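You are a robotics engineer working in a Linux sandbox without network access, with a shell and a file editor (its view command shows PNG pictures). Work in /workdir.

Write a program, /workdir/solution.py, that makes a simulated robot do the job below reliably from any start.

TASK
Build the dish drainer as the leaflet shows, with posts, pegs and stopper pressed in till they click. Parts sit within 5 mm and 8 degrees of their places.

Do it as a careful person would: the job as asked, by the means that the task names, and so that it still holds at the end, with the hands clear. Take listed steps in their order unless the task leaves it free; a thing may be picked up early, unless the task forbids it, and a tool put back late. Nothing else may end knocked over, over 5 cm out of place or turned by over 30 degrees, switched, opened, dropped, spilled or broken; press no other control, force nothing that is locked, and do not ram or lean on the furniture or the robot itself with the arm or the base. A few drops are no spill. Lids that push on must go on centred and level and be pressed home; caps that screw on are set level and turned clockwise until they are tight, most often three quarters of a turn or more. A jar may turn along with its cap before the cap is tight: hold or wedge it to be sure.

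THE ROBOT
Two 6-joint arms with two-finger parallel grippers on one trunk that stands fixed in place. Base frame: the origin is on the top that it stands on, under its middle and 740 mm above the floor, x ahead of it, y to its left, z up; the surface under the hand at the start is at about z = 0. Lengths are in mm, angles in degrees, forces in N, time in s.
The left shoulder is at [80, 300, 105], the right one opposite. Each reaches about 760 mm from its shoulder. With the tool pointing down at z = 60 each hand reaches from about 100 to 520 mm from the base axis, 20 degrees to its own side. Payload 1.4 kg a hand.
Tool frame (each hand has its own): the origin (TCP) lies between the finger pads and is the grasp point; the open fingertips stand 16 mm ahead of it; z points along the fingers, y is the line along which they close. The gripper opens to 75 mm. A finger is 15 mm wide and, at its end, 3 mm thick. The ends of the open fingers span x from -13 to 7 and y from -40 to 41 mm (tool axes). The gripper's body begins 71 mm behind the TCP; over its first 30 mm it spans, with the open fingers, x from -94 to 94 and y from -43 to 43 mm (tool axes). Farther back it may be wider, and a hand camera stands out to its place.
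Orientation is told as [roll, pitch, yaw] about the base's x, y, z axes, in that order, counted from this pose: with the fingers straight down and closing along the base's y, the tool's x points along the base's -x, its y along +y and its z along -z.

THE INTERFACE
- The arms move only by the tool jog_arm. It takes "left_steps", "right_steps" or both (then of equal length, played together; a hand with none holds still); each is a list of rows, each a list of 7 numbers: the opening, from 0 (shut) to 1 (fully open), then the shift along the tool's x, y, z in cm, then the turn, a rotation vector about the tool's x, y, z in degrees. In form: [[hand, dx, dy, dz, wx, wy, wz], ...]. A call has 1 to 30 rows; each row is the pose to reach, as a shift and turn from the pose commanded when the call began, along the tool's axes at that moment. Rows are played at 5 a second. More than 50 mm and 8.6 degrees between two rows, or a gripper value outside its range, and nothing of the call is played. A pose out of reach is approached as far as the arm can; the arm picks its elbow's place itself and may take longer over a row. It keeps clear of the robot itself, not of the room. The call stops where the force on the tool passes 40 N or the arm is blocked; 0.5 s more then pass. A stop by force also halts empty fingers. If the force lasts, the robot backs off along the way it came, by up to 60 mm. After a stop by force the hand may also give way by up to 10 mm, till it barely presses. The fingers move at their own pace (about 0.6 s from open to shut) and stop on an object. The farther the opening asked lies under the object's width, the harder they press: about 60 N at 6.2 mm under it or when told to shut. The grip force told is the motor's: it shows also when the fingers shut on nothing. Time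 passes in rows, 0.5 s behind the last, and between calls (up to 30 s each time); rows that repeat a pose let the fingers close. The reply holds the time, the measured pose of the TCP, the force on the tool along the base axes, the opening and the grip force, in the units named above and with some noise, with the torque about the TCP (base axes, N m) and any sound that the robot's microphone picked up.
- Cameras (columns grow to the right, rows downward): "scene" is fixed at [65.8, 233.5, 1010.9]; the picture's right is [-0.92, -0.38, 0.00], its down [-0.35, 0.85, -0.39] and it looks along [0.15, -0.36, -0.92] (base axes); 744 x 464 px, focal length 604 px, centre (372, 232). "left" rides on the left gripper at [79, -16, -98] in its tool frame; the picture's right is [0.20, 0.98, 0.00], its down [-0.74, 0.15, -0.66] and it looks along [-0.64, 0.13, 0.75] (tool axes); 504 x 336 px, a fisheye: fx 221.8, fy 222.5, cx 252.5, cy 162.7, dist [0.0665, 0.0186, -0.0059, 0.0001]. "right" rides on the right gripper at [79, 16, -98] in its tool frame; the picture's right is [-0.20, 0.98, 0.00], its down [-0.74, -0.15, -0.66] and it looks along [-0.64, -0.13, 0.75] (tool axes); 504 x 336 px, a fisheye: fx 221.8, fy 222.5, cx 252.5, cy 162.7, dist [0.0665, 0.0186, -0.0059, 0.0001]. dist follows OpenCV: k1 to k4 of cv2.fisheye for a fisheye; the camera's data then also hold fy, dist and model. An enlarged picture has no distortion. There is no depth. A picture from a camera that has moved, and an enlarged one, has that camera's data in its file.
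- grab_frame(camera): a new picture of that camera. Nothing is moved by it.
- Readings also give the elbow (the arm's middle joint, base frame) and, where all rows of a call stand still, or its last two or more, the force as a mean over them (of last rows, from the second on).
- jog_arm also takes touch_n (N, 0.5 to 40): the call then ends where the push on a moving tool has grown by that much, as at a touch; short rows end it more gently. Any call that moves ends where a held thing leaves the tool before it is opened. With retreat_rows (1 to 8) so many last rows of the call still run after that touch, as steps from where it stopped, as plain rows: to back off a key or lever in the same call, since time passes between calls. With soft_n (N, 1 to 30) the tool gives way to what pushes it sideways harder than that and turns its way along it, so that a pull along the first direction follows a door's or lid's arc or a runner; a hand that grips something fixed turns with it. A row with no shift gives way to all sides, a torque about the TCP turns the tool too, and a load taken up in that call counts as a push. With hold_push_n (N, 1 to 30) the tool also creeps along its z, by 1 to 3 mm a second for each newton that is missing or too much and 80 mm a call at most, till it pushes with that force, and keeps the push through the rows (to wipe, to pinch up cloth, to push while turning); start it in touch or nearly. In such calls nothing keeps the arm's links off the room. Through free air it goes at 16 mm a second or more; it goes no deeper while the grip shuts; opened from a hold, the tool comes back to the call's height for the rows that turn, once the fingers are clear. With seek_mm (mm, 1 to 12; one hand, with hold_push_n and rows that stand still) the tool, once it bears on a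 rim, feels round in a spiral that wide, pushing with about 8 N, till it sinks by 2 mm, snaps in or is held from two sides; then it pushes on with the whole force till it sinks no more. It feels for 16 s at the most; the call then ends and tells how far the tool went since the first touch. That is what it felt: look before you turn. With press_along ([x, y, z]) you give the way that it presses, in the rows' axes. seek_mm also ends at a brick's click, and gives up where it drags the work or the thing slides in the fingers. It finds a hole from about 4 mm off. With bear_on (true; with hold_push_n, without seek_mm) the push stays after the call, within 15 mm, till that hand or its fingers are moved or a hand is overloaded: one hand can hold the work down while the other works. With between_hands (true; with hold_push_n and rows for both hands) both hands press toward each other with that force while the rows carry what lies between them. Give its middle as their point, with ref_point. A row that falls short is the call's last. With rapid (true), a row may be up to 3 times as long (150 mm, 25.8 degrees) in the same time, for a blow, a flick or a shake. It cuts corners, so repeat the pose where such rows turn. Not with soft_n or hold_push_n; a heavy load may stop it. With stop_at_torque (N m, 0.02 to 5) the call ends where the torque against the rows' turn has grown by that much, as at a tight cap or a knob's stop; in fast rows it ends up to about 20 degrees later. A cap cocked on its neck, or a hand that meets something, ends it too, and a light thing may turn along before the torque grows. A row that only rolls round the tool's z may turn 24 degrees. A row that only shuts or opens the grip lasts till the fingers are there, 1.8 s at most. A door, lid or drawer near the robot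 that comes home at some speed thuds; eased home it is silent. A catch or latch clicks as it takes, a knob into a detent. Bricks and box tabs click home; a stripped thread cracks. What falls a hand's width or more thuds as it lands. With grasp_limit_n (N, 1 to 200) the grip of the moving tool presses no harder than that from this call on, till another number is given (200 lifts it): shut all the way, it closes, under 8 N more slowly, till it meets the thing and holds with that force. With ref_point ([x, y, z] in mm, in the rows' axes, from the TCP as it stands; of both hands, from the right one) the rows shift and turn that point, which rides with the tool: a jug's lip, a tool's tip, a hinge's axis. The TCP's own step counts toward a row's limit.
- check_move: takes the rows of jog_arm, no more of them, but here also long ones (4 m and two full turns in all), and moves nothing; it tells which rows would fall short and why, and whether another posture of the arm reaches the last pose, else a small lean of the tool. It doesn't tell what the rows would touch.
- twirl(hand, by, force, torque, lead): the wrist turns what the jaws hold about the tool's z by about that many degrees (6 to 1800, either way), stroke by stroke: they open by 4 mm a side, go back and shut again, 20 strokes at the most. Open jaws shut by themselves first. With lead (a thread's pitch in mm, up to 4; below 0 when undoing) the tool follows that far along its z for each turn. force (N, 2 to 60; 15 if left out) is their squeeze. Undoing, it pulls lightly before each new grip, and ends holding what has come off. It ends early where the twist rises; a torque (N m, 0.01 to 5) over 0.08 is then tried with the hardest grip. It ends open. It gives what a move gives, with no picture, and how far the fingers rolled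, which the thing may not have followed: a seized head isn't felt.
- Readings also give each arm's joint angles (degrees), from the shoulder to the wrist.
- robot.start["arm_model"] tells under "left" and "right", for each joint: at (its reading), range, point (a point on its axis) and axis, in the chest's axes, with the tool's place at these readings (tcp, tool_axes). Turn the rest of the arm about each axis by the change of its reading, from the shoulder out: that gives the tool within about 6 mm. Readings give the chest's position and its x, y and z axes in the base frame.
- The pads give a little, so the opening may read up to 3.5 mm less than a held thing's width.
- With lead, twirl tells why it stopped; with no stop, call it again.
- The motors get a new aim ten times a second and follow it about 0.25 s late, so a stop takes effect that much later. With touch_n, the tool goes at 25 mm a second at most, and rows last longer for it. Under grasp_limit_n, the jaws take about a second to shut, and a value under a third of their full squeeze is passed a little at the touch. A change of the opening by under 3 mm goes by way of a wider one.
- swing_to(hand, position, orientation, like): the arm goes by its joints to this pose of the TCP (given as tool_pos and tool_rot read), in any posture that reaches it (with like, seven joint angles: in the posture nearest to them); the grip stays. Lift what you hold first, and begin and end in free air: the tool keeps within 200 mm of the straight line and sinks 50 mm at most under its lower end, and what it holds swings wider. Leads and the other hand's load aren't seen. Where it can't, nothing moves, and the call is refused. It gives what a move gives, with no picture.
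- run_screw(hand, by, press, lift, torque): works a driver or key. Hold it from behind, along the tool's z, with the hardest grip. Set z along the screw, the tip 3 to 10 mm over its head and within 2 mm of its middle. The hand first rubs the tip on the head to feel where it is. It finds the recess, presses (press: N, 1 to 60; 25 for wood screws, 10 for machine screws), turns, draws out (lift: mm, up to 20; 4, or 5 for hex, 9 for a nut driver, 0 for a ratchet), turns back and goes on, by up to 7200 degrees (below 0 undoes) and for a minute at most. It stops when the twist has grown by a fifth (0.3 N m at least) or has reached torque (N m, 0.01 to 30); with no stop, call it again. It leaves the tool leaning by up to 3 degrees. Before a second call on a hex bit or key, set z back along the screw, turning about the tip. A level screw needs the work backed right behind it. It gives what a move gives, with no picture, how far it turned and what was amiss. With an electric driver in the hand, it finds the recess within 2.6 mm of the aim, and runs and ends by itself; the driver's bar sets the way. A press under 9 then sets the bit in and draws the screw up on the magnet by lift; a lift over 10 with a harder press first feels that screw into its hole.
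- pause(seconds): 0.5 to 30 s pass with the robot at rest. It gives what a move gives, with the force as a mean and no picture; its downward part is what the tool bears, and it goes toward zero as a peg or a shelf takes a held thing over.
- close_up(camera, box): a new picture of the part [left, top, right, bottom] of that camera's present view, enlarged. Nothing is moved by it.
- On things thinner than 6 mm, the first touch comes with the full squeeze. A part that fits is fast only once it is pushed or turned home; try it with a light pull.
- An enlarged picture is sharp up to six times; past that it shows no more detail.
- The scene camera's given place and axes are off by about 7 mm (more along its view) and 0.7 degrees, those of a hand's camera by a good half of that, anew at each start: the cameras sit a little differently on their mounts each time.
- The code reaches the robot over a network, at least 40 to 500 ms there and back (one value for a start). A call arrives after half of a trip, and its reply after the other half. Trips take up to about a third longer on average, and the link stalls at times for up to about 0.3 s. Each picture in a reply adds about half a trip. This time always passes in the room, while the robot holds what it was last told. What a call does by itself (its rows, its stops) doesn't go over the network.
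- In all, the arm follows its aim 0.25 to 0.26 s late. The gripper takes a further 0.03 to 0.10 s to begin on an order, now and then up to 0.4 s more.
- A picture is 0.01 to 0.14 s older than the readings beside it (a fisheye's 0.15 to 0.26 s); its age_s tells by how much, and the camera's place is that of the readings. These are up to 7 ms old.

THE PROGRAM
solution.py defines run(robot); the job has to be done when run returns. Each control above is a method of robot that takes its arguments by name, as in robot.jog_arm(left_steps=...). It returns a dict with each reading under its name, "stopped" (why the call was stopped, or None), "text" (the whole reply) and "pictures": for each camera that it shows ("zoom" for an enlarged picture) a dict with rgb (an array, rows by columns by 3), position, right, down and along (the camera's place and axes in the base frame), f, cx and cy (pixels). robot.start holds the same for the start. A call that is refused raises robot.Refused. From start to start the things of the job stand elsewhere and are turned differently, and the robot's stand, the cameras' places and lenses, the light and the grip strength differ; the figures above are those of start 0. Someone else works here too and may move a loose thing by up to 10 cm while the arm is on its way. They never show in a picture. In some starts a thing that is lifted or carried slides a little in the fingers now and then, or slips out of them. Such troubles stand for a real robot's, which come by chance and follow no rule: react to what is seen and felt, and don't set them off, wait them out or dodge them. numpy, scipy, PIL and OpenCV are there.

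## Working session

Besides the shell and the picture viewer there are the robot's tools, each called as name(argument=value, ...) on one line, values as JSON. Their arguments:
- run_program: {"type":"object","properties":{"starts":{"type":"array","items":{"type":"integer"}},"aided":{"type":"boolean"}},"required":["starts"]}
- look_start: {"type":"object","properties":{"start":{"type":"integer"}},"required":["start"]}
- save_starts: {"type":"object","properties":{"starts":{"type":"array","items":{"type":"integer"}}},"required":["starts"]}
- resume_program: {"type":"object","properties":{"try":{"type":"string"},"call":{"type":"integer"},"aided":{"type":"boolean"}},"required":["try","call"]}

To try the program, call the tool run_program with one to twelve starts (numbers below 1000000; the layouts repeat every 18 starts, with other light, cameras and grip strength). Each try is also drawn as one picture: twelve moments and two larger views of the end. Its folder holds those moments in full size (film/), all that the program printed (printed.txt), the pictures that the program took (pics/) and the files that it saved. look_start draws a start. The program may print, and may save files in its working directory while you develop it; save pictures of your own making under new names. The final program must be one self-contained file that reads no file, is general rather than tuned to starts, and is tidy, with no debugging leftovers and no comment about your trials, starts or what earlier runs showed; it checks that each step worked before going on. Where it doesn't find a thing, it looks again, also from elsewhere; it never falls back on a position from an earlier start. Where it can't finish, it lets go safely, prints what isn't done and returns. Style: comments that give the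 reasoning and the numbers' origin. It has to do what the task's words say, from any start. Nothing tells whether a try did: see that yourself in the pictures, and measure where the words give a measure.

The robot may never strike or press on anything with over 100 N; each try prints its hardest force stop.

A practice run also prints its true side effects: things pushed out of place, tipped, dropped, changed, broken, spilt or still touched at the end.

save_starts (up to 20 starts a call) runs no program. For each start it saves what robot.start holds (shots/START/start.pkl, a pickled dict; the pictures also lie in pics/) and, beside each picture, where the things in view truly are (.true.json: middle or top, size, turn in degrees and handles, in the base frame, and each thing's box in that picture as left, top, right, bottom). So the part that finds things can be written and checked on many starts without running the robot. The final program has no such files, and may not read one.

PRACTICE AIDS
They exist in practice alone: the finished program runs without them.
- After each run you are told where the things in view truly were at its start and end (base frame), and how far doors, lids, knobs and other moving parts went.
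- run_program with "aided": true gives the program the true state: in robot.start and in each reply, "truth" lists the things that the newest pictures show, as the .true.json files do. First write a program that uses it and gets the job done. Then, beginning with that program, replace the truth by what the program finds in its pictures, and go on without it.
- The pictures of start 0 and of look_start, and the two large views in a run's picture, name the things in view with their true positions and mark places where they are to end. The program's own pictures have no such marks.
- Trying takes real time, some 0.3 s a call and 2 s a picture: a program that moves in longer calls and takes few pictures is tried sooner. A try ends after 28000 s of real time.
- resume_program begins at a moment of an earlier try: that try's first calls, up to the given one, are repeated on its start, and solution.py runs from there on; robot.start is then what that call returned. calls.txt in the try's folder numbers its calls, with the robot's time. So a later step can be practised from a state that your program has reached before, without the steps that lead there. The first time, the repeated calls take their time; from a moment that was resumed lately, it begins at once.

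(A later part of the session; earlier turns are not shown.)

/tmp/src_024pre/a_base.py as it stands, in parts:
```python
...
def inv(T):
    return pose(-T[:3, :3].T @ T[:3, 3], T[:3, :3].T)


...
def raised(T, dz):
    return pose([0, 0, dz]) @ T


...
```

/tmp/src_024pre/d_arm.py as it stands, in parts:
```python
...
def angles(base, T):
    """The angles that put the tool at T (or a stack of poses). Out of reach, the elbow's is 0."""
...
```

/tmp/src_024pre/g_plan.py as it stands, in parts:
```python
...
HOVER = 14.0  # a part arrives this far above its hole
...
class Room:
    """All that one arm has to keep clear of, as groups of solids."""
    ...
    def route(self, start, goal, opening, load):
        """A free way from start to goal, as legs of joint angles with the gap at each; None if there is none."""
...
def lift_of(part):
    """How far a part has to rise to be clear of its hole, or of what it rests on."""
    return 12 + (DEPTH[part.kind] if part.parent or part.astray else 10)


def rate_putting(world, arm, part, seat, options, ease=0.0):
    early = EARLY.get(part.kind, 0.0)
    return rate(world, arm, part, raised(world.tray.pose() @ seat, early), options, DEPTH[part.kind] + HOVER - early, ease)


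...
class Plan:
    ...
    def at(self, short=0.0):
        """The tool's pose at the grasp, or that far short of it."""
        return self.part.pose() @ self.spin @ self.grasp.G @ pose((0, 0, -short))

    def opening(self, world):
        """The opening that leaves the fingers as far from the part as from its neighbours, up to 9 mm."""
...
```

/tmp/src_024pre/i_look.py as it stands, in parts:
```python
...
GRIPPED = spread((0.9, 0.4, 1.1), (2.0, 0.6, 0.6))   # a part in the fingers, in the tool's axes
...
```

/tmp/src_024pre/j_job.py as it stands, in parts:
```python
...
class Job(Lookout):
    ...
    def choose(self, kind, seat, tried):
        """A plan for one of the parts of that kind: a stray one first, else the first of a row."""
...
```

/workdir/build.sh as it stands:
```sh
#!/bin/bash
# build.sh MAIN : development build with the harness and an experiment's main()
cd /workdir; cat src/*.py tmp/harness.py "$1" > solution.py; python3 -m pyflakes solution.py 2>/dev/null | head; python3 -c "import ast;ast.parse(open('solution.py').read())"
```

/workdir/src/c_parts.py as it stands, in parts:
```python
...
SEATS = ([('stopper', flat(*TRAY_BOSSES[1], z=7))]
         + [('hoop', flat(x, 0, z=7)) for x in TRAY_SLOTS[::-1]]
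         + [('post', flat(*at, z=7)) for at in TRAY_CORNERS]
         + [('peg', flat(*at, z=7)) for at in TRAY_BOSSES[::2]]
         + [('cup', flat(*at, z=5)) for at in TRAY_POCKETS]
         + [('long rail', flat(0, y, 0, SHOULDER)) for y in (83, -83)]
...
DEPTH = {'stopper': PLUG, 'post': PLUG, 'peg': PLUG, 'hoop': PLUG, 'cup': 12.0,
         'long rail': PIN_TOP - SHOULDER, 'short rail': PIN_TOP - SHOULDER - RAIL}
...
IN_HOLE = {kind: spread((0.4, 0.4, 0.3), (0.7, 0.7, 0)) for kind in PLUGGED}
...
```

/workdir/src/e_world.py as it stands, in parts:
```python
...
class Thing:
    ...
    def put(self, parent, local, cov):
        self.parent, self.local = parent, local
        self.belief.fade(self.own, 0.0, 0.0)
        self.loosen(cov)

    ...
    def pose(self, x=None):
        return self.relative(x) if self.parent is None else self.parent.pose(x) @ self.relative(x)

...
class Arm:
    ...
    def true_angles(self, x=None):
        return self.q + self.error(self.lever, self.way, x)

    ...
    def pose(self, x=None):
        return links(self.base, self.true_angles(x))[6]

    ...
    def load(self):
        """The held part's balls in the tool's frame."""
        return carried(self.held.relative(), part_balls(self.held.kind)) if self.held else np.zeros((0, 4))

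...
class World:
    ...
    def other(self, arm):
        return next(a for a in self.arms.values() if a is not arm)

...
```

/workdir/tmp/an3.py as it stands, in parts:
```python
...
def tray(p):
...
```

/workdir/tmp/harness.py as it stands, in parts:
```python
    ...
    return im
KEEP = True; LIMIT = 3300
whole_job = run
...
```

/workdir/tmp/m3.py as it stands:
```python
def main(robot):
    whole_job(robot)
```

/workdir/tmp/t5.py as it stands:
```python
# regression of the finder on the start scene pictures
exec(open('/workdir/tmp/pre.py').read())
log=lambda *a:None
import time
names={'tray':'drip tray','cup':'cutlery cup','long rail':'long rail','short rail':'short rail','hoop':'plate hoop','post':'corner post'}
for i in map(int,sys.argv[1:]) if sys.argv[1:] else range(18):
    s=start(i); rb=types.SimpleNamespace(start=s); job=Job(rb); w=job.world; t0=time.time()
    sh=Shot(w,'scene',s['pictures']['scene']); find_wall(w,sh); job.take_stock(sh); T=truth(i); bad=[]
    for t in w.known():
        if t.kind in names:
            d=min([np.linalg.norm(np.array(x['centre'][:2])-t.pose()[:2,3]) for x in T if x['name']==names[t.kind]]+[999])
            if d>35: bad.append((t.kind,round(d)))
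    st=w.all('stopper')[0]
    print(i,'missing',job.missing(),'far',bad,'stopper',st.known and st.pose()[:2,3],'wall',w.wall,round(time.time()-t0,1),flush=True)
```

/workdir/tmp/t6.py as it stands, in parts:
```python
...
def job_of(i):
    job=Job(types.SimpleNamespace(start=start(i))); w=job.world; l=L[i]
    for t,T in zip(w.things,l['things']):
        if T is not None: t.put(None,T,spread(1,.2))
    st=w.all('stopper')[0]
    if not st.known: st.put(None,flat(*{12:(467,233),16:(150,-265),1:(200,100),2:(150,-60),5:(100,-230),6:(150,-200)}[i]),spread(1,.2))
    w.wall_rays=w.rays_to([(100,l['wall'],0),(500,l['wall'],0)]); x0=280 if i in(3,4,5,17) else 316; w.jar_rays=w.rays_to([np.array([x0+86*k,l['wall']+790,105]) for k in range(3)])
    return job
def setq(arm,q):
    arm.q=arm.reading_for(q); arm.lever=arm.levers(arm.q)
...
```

```bash
cd /workdir; cat tmp/t6.py; (python3 tmp/t5.py > tmp/t5.out 2>&1 &) ; time python3 tmp/t6.py > tmp/t6.out 2>&1; cut -c1-260 tmp/t6.out | tail -40; tail -22 tmp/t5.out | cut -c1-220
```

```text
exec(open('/workdir/tmp/pre.py').read())
log=lambda *a:None
import time
L=pickle.load(open('/workdir/tmp/layouts.pkl','rb'))
def job_of(i):
    job=Job(types.SimpleNamespace(start=start(i))); w=job.world; l=L[i]
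    for t,T in zip(w.things,l['things']):
        if T is not None: t.put(None,T,spread(1,.2))
    st=w.all('stopper')[0]
    if not st.known: st.put(None,flat(*{12:(467,233),16:(150,-265),1:(200,100),2:(150,-60),5:(100,-230),6:(150,-200)}[i]),spread(1,.2))
    w.wall_rays=w.rays_to([(100,l['wall'],0),(500,l['wall'],0)]); x0=280 if i in(3,4,5,17) else 316; w.jar_rays=w.rays_to([np.array([x0+86*k,l['wall']+790,105]) for k in range(3)])
    return job
def setq(arm,q):
    arm.q=arm.reading_for(q); arm.lever=arm.levers(arm.q)
if __name__=='__main__':
  for i in map(int,sys.argv[1:]) if sys.argv[1:] else range(18):
    job=job_of(i); w=job.world; out=[]; t0=time.time(); slow=0
    for kind,S in SEATS:
        t1=time.time()
        try:
            pl=job.choose(kind,S,[]); p=pl.part; arm=pl.arm; lean=math.degrees(math.acos(min(1,-pl.grasp.G[2,2])))
            s='%s%s%.0f/%.0f'%(kind[:2],arm.name[0].upper(),lean,pl.cost)
            p.put(arm,inv(pl.grasp.G),GRIPPED); arm.held=p; arm.opening=pl.grasp.width
            c,turns=rate_putting(w,arm,p,S,[pl.grasp],3.0)
            if np.isfinite(c[0]):
                setq(arm,angles(arm.base,raised(w.tray.pose()@S@turns[0],DEPTH[kind]+HOVER)@pl.grasp.G))
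                hand=job.hands[arm.name]; ins=Insertion(job,hand,S@turns[0]); own=arm.camera.pose()[:3,3]
                v=vantage(w,w.other(arm),ins.watched()[0],1,280.0,own)
                if v is None:
                    v=vantage(w,w.other(arm),ins.watched()[0],1,420.0,own); s+='(far)' if v else '(NOVIEW)'
            else: s+='(HO)'
            arm.held=None; arm.opening=75
            out.append(s)
        except Trouble as e: p=[p for p in w.all(kind) if not p.home][0]; out.append(kind[:2]+'-----')
        p.put(w.tray,S,IN_HOLE[kind]); p.home=True; slow=max(slow,time.time()-t1)
    print(i,' '.join(out),round(time.time()-t0),round(slow,1),flush=True)
0 stR10/0 hoR10/1 hoR10/2 hoR10/2 hoR20/2 hoR20/3 hoR18/4 poR28/1 poR28/1 poL20/0 poL20/0 peR42/3 peL35/2 cuR12/1 cuR12/2 loR35/4 loR12/1 shR24/3 shL12/1 15 3.1
1 stR10/0 hoR18/1 hoR10/2 hoR20/3 hoR20/3 hoR20/3 hoR18/4 poR28/1 poR35/2 poL20/0 poL20/0 peR50/5 peL35/2 cuR24/4 cuR35/4 loR35/5 loR12/1 shR12/3 shL35/3 12 1.9
2 stR10/0 hoR20/1 hoR20/2 hoR20/2 hoR20/2 hoR30/3 hoR18/3 poR20/1(far) poR28/1 poR28/1 poL28/1 peR35/3 peR42/3 cuR24/2 cuR0/3 loR15/5(far) loR0/2 shR12/2(far) shR12/1 12 1.7
3 stR10/0(far) hoR10/0 hoR10/1 hoR10/1 hoR20/2 hoR20/2 hoR20/3 poR20/0(far) poR10/0(far) poR10/0 poR20/0 peR20/1(far) peR20/0 cuR12/1(far) cuR35/8(far) loR15/3 loR0/2(NOVIEW) shR12/2(far) shR12/2 14 2.7
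4 stR10/0(far) hoR25/1(far) hoR20/1 hoR20/1 hoR20/2 hoR20/2 hoR20/2 poR20/1(NOVIEW) poR28/1(NOVIEW) poR20/1 poR35/2 peR20/1(far) peR28/1 cuR12/1(far) cuR12/2(far) loR15/4 loR15/3(NOVIEW) shR12/2(far) shR12/1 11 2.0
5 stR20/10 hoR20/1 hoR20/2 hoR20/2 hoR20/2 hoR20/2 hoR20/2 poR20/0(far) poR20/0 poR20/0 poR28/1 peR28/1 peR35/2 cuR12/2 cuR12/5 loR15/4(far) loR0/2 shR12/2(far) shR12/1 17 4.5
6 stR10/0 hoR10/1 hoR20/2 hoR20/2 hoR30/3 hoR25/4 hoR25/4 poR20/0(far) poR10/0(far) poR20/0 poR28/1 peR20/1(far) peR20/1 cuR24/2(far) cuR12/2(far) loR30/6 loR0/3 shR12/2(NOVIEW) shR12/1 11 1.7
7 stR20/1 hoR10/0 hoR10/2 hoR10/2 hoR20/2 hoR20/3 hoR15/3 poR20/1(far) poR20/1 poR20/1 poL20/0 peR28/1 peR28/1 cuR24/2 cuR45/29(HO) loR15/4(far) loR0/2 shR12/2(far) shR12/1 14 2.1
8 stL20/28 hoR20/1 hoR20/2 hoR20/2 hoR20/2 hoR20/3 hoR18/4 poR50/6 poL35/3 poL28/1 poL28/1 peL42/4 peL28/1 cuR12/2 cuR12/5 loR35/4 loR12/1 shR35/4 shL12/1 12 2.7
9 stR10/0 hoR20/1 hoR20/2 hoR10/1 hoR10/1 hoR10/2 hoR20/2 poR20/1(far) poR20/1 poR20/1 poL20/0 peR28/2 peR35/2 cuR0/3(far) cuR0/3 loR30/5(far) loR0/2 shR12/2(far) shR12/1 13 2.7
10 stR10/0 hoR18/1 hoR10/3 hoR18/4 hoR18/4 hoR18/4 hoR18/4 poR35/2 poL35/2 poL20/0 poL20/0 peL35/3 peL28/1 cuR12/2 cuR12/2 loR35/4 loR12/1 shR35/5 shL45/7 13 2.5
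11 stR10/0 hoR10/0 hoR10/1 hoR20/2 hoR20/2 hoR30/3 hoR18/3 poR20/1(far) poR20/1(far) poR20/1 poR35/2 peR20/1(far) peR20/1 cuR12/2(far) cuR35/3(far) loR30/7(NOVIEW) loR0/2 shR12/2(far) shR12/2 10 1.1
12 stL28/17 hoR10/1 hoR10/2 hoR10/2 hoR10/3 hoR20/3 hoR20/3 poR28/1 poL35/2(NOVIEW) poL20/0 poL20/0 peL42/4 peL28/1 cuR12/1 cuR12/3 loR24/2 loR12/1 shR24/4 shL12/1 12 2.2
13 stR10/0 hoR10/0 hoR10/1 hoR20/2 hoR20/2 hoR30/3 hoR18/3 poR20/1(far) poR20/1(far) poR20/0 poR20/1 peR20/1 peR20/1 cuR45/6(far) cuR35/8(far) loR15/4 loR0/2(far) shR12/2(far) shR12/1 10 1.5
14 stR20/1 hoR18/1 hoR20/3 hoR20/3 hoR18/4 hoR18/4 hoR25/5 poR50/11 poR35/2 poL20/0 poL20/0 peL35/2 peL20/1 cuR0/3 cuR0/4 loR35/4 loR12/1 shR35/8 shL12/1 11 2.1
15 stR10/0 hoR30/1 hoR20/2 hoR20/2 hoR20/2 hoR30/3 hoR30/3 poR20/0(far) poR20/0(far) poR20/0 poR20/0 peR20/1(far) peR28/1 cuR12/2(far) cuR12/2(far) loR30/7(NOVIEW) loR0/2 shR24/3(NOVIEW) shR12/2 10 1.3
16 stR10/4 hoR20/1 hoR20/2 hoR20/2 hoR30/3 hoR25/4 hoR25/4 poR20/1(far) poR10/1 poR20/1 poR20/1 peR20/1(far) peR20/1 cuR12/2(far) cuR35/4 loR30/6(far) loR0/2 shR24/3(NOVIEW) shR12/2 10 1.2
17 stR42/8 hoR20/1 hoR20/2 hoR20/2 hoR20/2 hoR20/2 hoR20/2 poR20/1(far) poR20/1 poR20/0 poL20/0 peR28/1 peR28/1 cuR12/1 cuR35/4 loR15/4(far) loR0/2 shR12/2(far) shR12/1 11 2.0
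0 missing [<sol.Thing object at 0x7ff7a90eef10>] far [('post', 39)] stopper [261.56  84.02] wall [array([  94.42, -492.44,    0.  ]), array([ 495.84, -490.78,    0.  ])] 9.6
1 missing [<sol.Thing object at 0x7ff78fd8d650>, <sol.Thing object at 0x7ff78fd8d9c0>, <sol.Thing object at 0x7ff78fd8da70>, <sol.Thing object at 0x7ff78fd8db20>] far [('post', 41)] stopper False wall [array([  83.24, -4
2 missing [<sol.Thing object at 0x7ff78fd8ce10>, <sol.Thing object at 0x7ff78fd8cec0>, <sol.Thing object at 0x7ff78fd8cf70>, <sol.Thing object at 0x7ff78fd8e620>] far [('post', 40)] stopper [ 99.4  -30.22] wall [array([ 
3 missing [<sol.Thing object at 0x7ff78fd8d700>, <sol.Thing object at 0x7ff78fd8d7b0>] far [('post', 46)] stopper [ 210.59 -152.22] wall [array([  94.22, -746.43,    0.  ]), array([ 492.67, -745.08,    0.  ])] 7.9
4 missing [<sol.Thing object at 0x7ff78fd8cc00>, <sol.Thing object at 0x7ff78fd8ccb0>, <sol.Thing object at 0x7ff78fd8cec0>, <sol.Thing object at 0x7ff78fd8cf70>, <sol.Thing object at 0x7ff78fd8e410>, <sol.Thing object a
5 missing [<sol.Thing object at 0x7ff78fd8d4f0>, <sol.Thing object at 0x7ff78fd8d7b0>, <sol.Thing object at 0x7ff78fd8d910>, <sol.Thing object at 0x7ff78fd8d9c0>, <sol.Thing object at 0x7ff78fd8da70>, <sol.Thing object a
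6 missing [<sol.Thing object at 0x7ff78fd8e570>, <sol.Thing object at 0x7ff78fd8e620>, <sol.Thing object at 0x7ff78fd8e830>] far [('post', 43)] stopper False wall [array([ 106.81, -688.01,    0.  ]), array([ 511.67, -692
7 missing [<sol.Thing object at 0x7ff78fd8d700>, <sol.Thing object at 0x7ff78fd8d7b0>] far [('post', 44)] stopper [318.43 132.39] wall [array([ 108.69, -589.23,    0.  ]), array([ 508.76, -589.42,    0.  ])] 8.3
8 missing [<sol.Thing object at 0x7ff78fd8cb50>, <sol.Thing object at 0x7ff78fd8e8e0>] far [] stopper [ 465.18 -267.21] wall [array([  91.97, -432.24,    0.  ]), array([ 488.55, -430.84,    0.  ])] 9.1
9 missing [<sol.Thing object at 0x7ff78fd8d230>, <sol.Thing object at 0x7ff78fd8d700>, <sol.Thing object at 0x7ff78fd8d860>, <sol.Thing object at 0x7ff78fd8d910>, <sol.Thing object at 0x7ff78fd8d9c0>, <sol.Thing object a
10 missing [<sol.Thing object at 0x7ff78fd8e410>] far [('post', 41)] stopper [176.91  78.9 ] wall [array([  99.24, -451.34,    0.  ]), array([ 502.27, -455.38,    0.  ])] 10.3
11 missing [<sol.Thing object at 0x7ff78fd8d910>, <sol.Thing object at 0x7ff78fd8da70>, <sol.Thing object at 0x7ff78fd8e0a0>] far [('post', 36)] stopper [ 108.71 -156.29] wall [array([  95.16, -702.5 ,    0.  ]), array([
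12 missing [<sol.Thing object at 0x7ff78fd8e570>, <sol.Thing object at 0x7ff78fd8ed00>, <sol.Thing object at 0x7ff78fd8ee60>] far [('post', 44)] stopper False wall [array([  92.9 , -496.89,    0.  ]), array([ 494.42, -49
13 missing [<sol.Thing object at 0x7ff78fd8dde0>, <sol.Thing object at 0x7ff78fd8de90>, <sol.Thing object at 0x7ff78fd8dff0>, <sol.Thing object at 0x7ff78fd8efc0>] far [('post', 47)] stopper [ 212.33 -261.16] wall [array
14 missing [<sol.Thing object at 0x7ff78fd8e570>, <sol.Thing object at 0x7ff78fd8ea40>] far [] stopper [120.15 104.55] wall [array([  95.63, -447.39,    0.  ]), array([ 496.95, -447.09,    0.  ])] 8.1
15 missing [<sol.Thing object at 0x7ff78fd8de90>, <sol.Thing object at 0x7ff78fd8dff0>, <sol.Thing object at 0x7ff78fd8e200>, <sol.Thing object at 0x7ff78fd8e2b0>, <sol.Thing object at 0x7ff78fd8efc0>, <sol.Thing object 
16 missing [<sol.Thing object at 0x7ff78fd8eaf0>, <sol.Thing object at 0x7ff78fd8ec50>, <sol.Thing object at 0x7ff78fd8f120>, <sol.Thing object at 0x7ff78fd8f3e0>, <sol.Thing object at 0x7ff78fd8f6a0>, <sol.Thing object 
17 missing [<sol.Thing object at 0x7ff78fd8fcd0>, <sol.Thing object at 0x7ff78fd8fc20>] far [] stopper [480.82  65.86] wall [array([  89.07, -664.48,    0.  ]), array([ 482.59, -660.77,    0.  ])] 9.2
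real	3m38.733s
user	3m16.828s
sys	0m0.194s
```

```bash
cd /workdir && cat > tmp/t7.py <<'EOF'
import sys
args=sys.argv[1:]; __name__='x'
exec(open('/workdir/tmp/t6.py').read().replace("if __name__=='__main__'","if False"))
np.set_printoptions(precision=1,suppress=True,linewidth=200)
out=[]
def log(*a):
    if 'route' in a[0]: out.append(a[1:])
for i in map(int,args):
    job=job_of(i); w=job.world
    for a in w.arms.values(): setq(a,np.radians([25*a.side,-14,92,92,0,0]))
    for kind,S in SEATS:
        pl=job.choose(kind,S,[]); p=pl.part; arm=pl.arm; out.clear(); t0=time.time()
        op=pl.opening(w); arm.opening=op
        o=w.other(arm); setq(o,np.radians([45*o.side if o.side>0 else -20,-45,90,92,0,0]))
        q=angles(arm.base,pl.at(pl.back)); r1=Room(w,arm).route(arm.true_angles(),q,op,arm.load())
        T=raised(pl.at(),lift_of(p)); setq(arm,angles(arm.base,T))
        p.put(arm,inv(pl.grasp.G),GRIPPED); arm.held=p; arm.opening=pl.grasp.width
        c,turns=rate_putting(w,arm,p,S,[pl.grasp],3.0)
        q=angles(arm.base,raised(w.tray.pose()@S@turns[0],DEPTH[kind]+HOVER)@pl.grasp.G)
        r2=Room(w,arm).route(arm.true_angles(),q,arm.opening,arm.load()) if np.isfinite(c[0]) else 0
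        if r2: setq(arm,angles(arm.base,w.tray.pose()@S@turns[0]@pl.grasp.G@pose((0,0,-pl.back))))
        arm.held=None; p.put(w.tray,S,IN_HOLE[kind]); p.home=True
        print(i,kind,arm.name,round(op-pl.grasp.width),r1 is not None,r2 is not None,round(time.time()-t0,1),' | '.join(' '.join(map(str,o)) for o in out),flush=True)
EOF
(python3 tmp/t7.py 8 > tmp/t7a.out 2>&1 &); python3 tmp/t7.py 6 2>&1 | cut -c1-200; sleep 5; cut -c1-200 tmp/t7a.out
```

```text
6 stopper right 18 True True 0.2 1 0 20.1 [40.  20.1] [169.6  67.5] 170 False | 1 0 14.0 [23.5 14. ] [60. 73.] 91 True
6 hoop right 18 True True 0.6 3 0 17.8 [18.8 17.8] [ 74.5 116.5] 130 False | 3 0 11.1 [11.1 14. ] [107. 109.] 177 True
6 hoop right 18 True True 0.6 3 0 17.2 [18.6 17.2] [116.5 114.8] 128 False | 3 1.1 13.0 [13. 14.] [107. 109.] 182 True
6 hoop right 18 True True 0.5 3 0 14.4 [14.4 17.2] [114.8 114.8] 131 False | 3 0.9 13.0 [13. 14.] [107. 109.] 182 True
6 hoop right 18 True True 0.6 3 0 14.4 [14.4 19.5] [114.8 117.4] 133 False | 3 0 13.0 [13. 14.] [107. 109.] 187 True
6 hoop right 18 True True 0.7 3 0 16.9 [16.9 17.1] [117.4 113.7] 134 False | 3 0 13.0 [13. 14.] [107. 109.] 197 True
6 hoop right 14 True True 0.6 3 0 9.3 [ 9.3 16. ] [113.7 113.7] 132 False | 3 0 10.2 [10.2 14. ] [107. 109.] 187 True
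6 post right 18 True True 0.9 3 0 6.3 [ 6.3 20.9] [113.7 113. ] 132 False | 3 0 12.0 [12. 14.] [77. 79.] 142 True
6 post right 18 True True 1.1 3 0 20.9 [20.9 22.8] [113.  121.9] 133 False | 3 0 12.0 [12. 14.] [77. 79.] 159 True
6 post right 14 True True 0.3 3 0 19.6 [21.7 19.6] [121.9 113. ] 133 False | 3 0 12.0 [12. 14.] [77. 79.] 103 True
6 post right 14 True True 0.3 3 0 19.2 [19.6 19.2] [113. 104.] 133 False | 1 0 12.0 [12. 14.] [77. 79.] 88 True
6 peg right 12 True True 0.6 2 0 18.0 [18. 19.] [104. 137.] 159 False | 3 0.8 12.0 [12. 14.] [101. 103.] 172 True
6 peg right 12 True True 0.7 3 0 19.0 [19. 19.] [137. 137.] 152 False | 3 0 12.0 [12. 14.] [101. 103.] 187 True
6 cup right 18 True True 0.4 3 0 15.2 [35.2 15.2] [137.  106.9] 151 False | 3 0 14.0 [23.5 14. ] [ 96. 105.] 130 True
6 cup right 18 True True 0.6 1 0 12.8 [12.8 16.1] [111.9 108.3] 141 False | 3 5.7 8.1 [17.3 14. ] [101. 110.] 132 True
6 long rail right 12 True True 1.5 3 0 17.8 [19.3 18.1] [113.3  45.8] 138 False | 3 0 15.8 [19.  15.8] [ 41.9 125.9] 184 True
6 long rail right 18 True True 2.5 3 0 10.3 [10.3 22.8] [106.8  49. ] 170 False | 3 9.7 12.3 [23.5 16.3] [ 41. 125.] 184 True
6 short rail right 18 True True 1.3 3 0 22.5 [22.8 22.5] [110.   49.2] 127 False | 3 0 16.3 [23.5 16.3] [ 41.9 125.9] 159 True
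6 short rail right 18 True True 0.7 3 0 16.9 [22.5 16.9] [124.2  49.2] 163 False | 3 0 16.3 [23.5 16.3] [ 41.9 125.9] 132 True
8 stopper left 18 True True 0.5 3 0 13.2 [13.2 15.5] [169.6  66.2] 193 False | 3 0 14.0 [15.1 14. ] [60. 73.] 111 True
8 hoop right 14 True True 0.5 2 0 16.1 [38.3 16.1] [264.5 114.8] 265 False | 3 0 11.6 [11.6 14. ] [107. 109.] 194 True
8 hoop right 18 True True 0.8 3 0 17.2 [17.2 17.2] [114.8 114.8] 137 False | 3 0 13.0 [13. 14.] [107. 109.] 201 True
8 hoop right 18 True True 0.7 3 0 14.4 [14.4 17.2] [114.8 114.8] 135 False | 3 0 13.0 [13. 14.] [107. 109.] 210 True
8 hoop right 18 True True 0.6 3 0 14.4 [14.4 17.2] [114.8 114.8] 133 False | 3 0 13.0 [13. 14.] [107. 109.] 209 True
8 hoop right 18 True True 0.7 3 0 14.4 [14.4 17.2] [114.8 114.8] 136 False | 3 0 13.0 [13. 14.] [107. 109.] 208 True
8 hoop right 18 True True 0.8 3 0 14.4 [14.4 18.4] [114.8 115.2] 141 False | 3 0 13.0 [13. 14.] [107. 109.] 202 True
8 post right 18 True True 0.7 3 0 7.8 [ 7.8 20.4] [115.2  78. ] 137 False | 3 0 12.0 [12. 14.] [77. 79.] 140 True
8 post left 12 True True 0.7 2 0 18.9 [40.  18.9] [264.5  95.2] 265 False | 3 0 12.0 [12. 14.] [77. 79.] 158 True
8 post left 12 True True 0.3 3 0 18.4 [18.9 18.4] [ 95.2 104. ] 134 False | 3 0 12.0 [12. 14.] [77. 79.] 96 True
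8 post left 12 True True 0.2 3 0 18.4 [18.4 18.4] [104. 104.] 119 False | 1 0 12.0 [12. 14.] [77. 79.] 82 True
8 peg left 18 True True 0.3 3 0 18.9 [19.9 18.9] [104.  128.7] 132 False | 3 0 12.0 [12. 14.] [119. 121.] 153 True
8 peg left 18 True True 0.7 3 0 18.5 [21.4 18.5] [128.6 128. ] 142 False | 3 0 12.0 [12. 14.] [101. 103.] 188 True
8 cup right 18 True True 2.0 3 0 14.5 [40.  14.5] [264.5 108.3] 354 False | 3 2.5 14.0 [17.3 14. ] [101. 110.] 240 True
8 cup right 17 True True 1.2 3 0 15.8 [15.8 15.8] [113.3 108.3] 167 False | 3 6.1 5.2 [ 5.2 14. ] [101. 110.] 226 True
8 long rail right 18 True True 0.9 3 0 1.3 [ 1.3 18.8] [113.3  44.1] 154 False | 3 0 16.3 [23.5 16.3] [ 41.5 125.5] 177 True
8 long rail right 18 True True 0.6 3 0 18.7 [18.7 22.5] [105.1  49.2] 130 False | 3 0 16.3 [23.5 16.3] [ 41.9 125.9] 132 True
8 short rail right 12 True True 0.7 3 0 17.1 [21.1 17.1] [110.2  44.1] 143 False | 3 0 16.3 [20.3 16.3] [ 41.5 125.5] 162 True
8 short rail left 18 True True 0.2 2 0 22.5 [40.  22.5] [264.5  49.2] 265 False | 2 0 15.7 [23.5 16.3] [ 41.9 125.9] 132 True
```

```bash
cd /workdir && sed -i 's/LIMIT = 3300/LIMIT = 7500/' tmp/harness.py && ./build.sh tmp/m3.py && cp -r src /tmp/src_024 && df -h /workdir | tail -1 && du -sh runs
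```

```text
/dev/vda        252G  3.9G   78G   5% /
2.3G	runs
```

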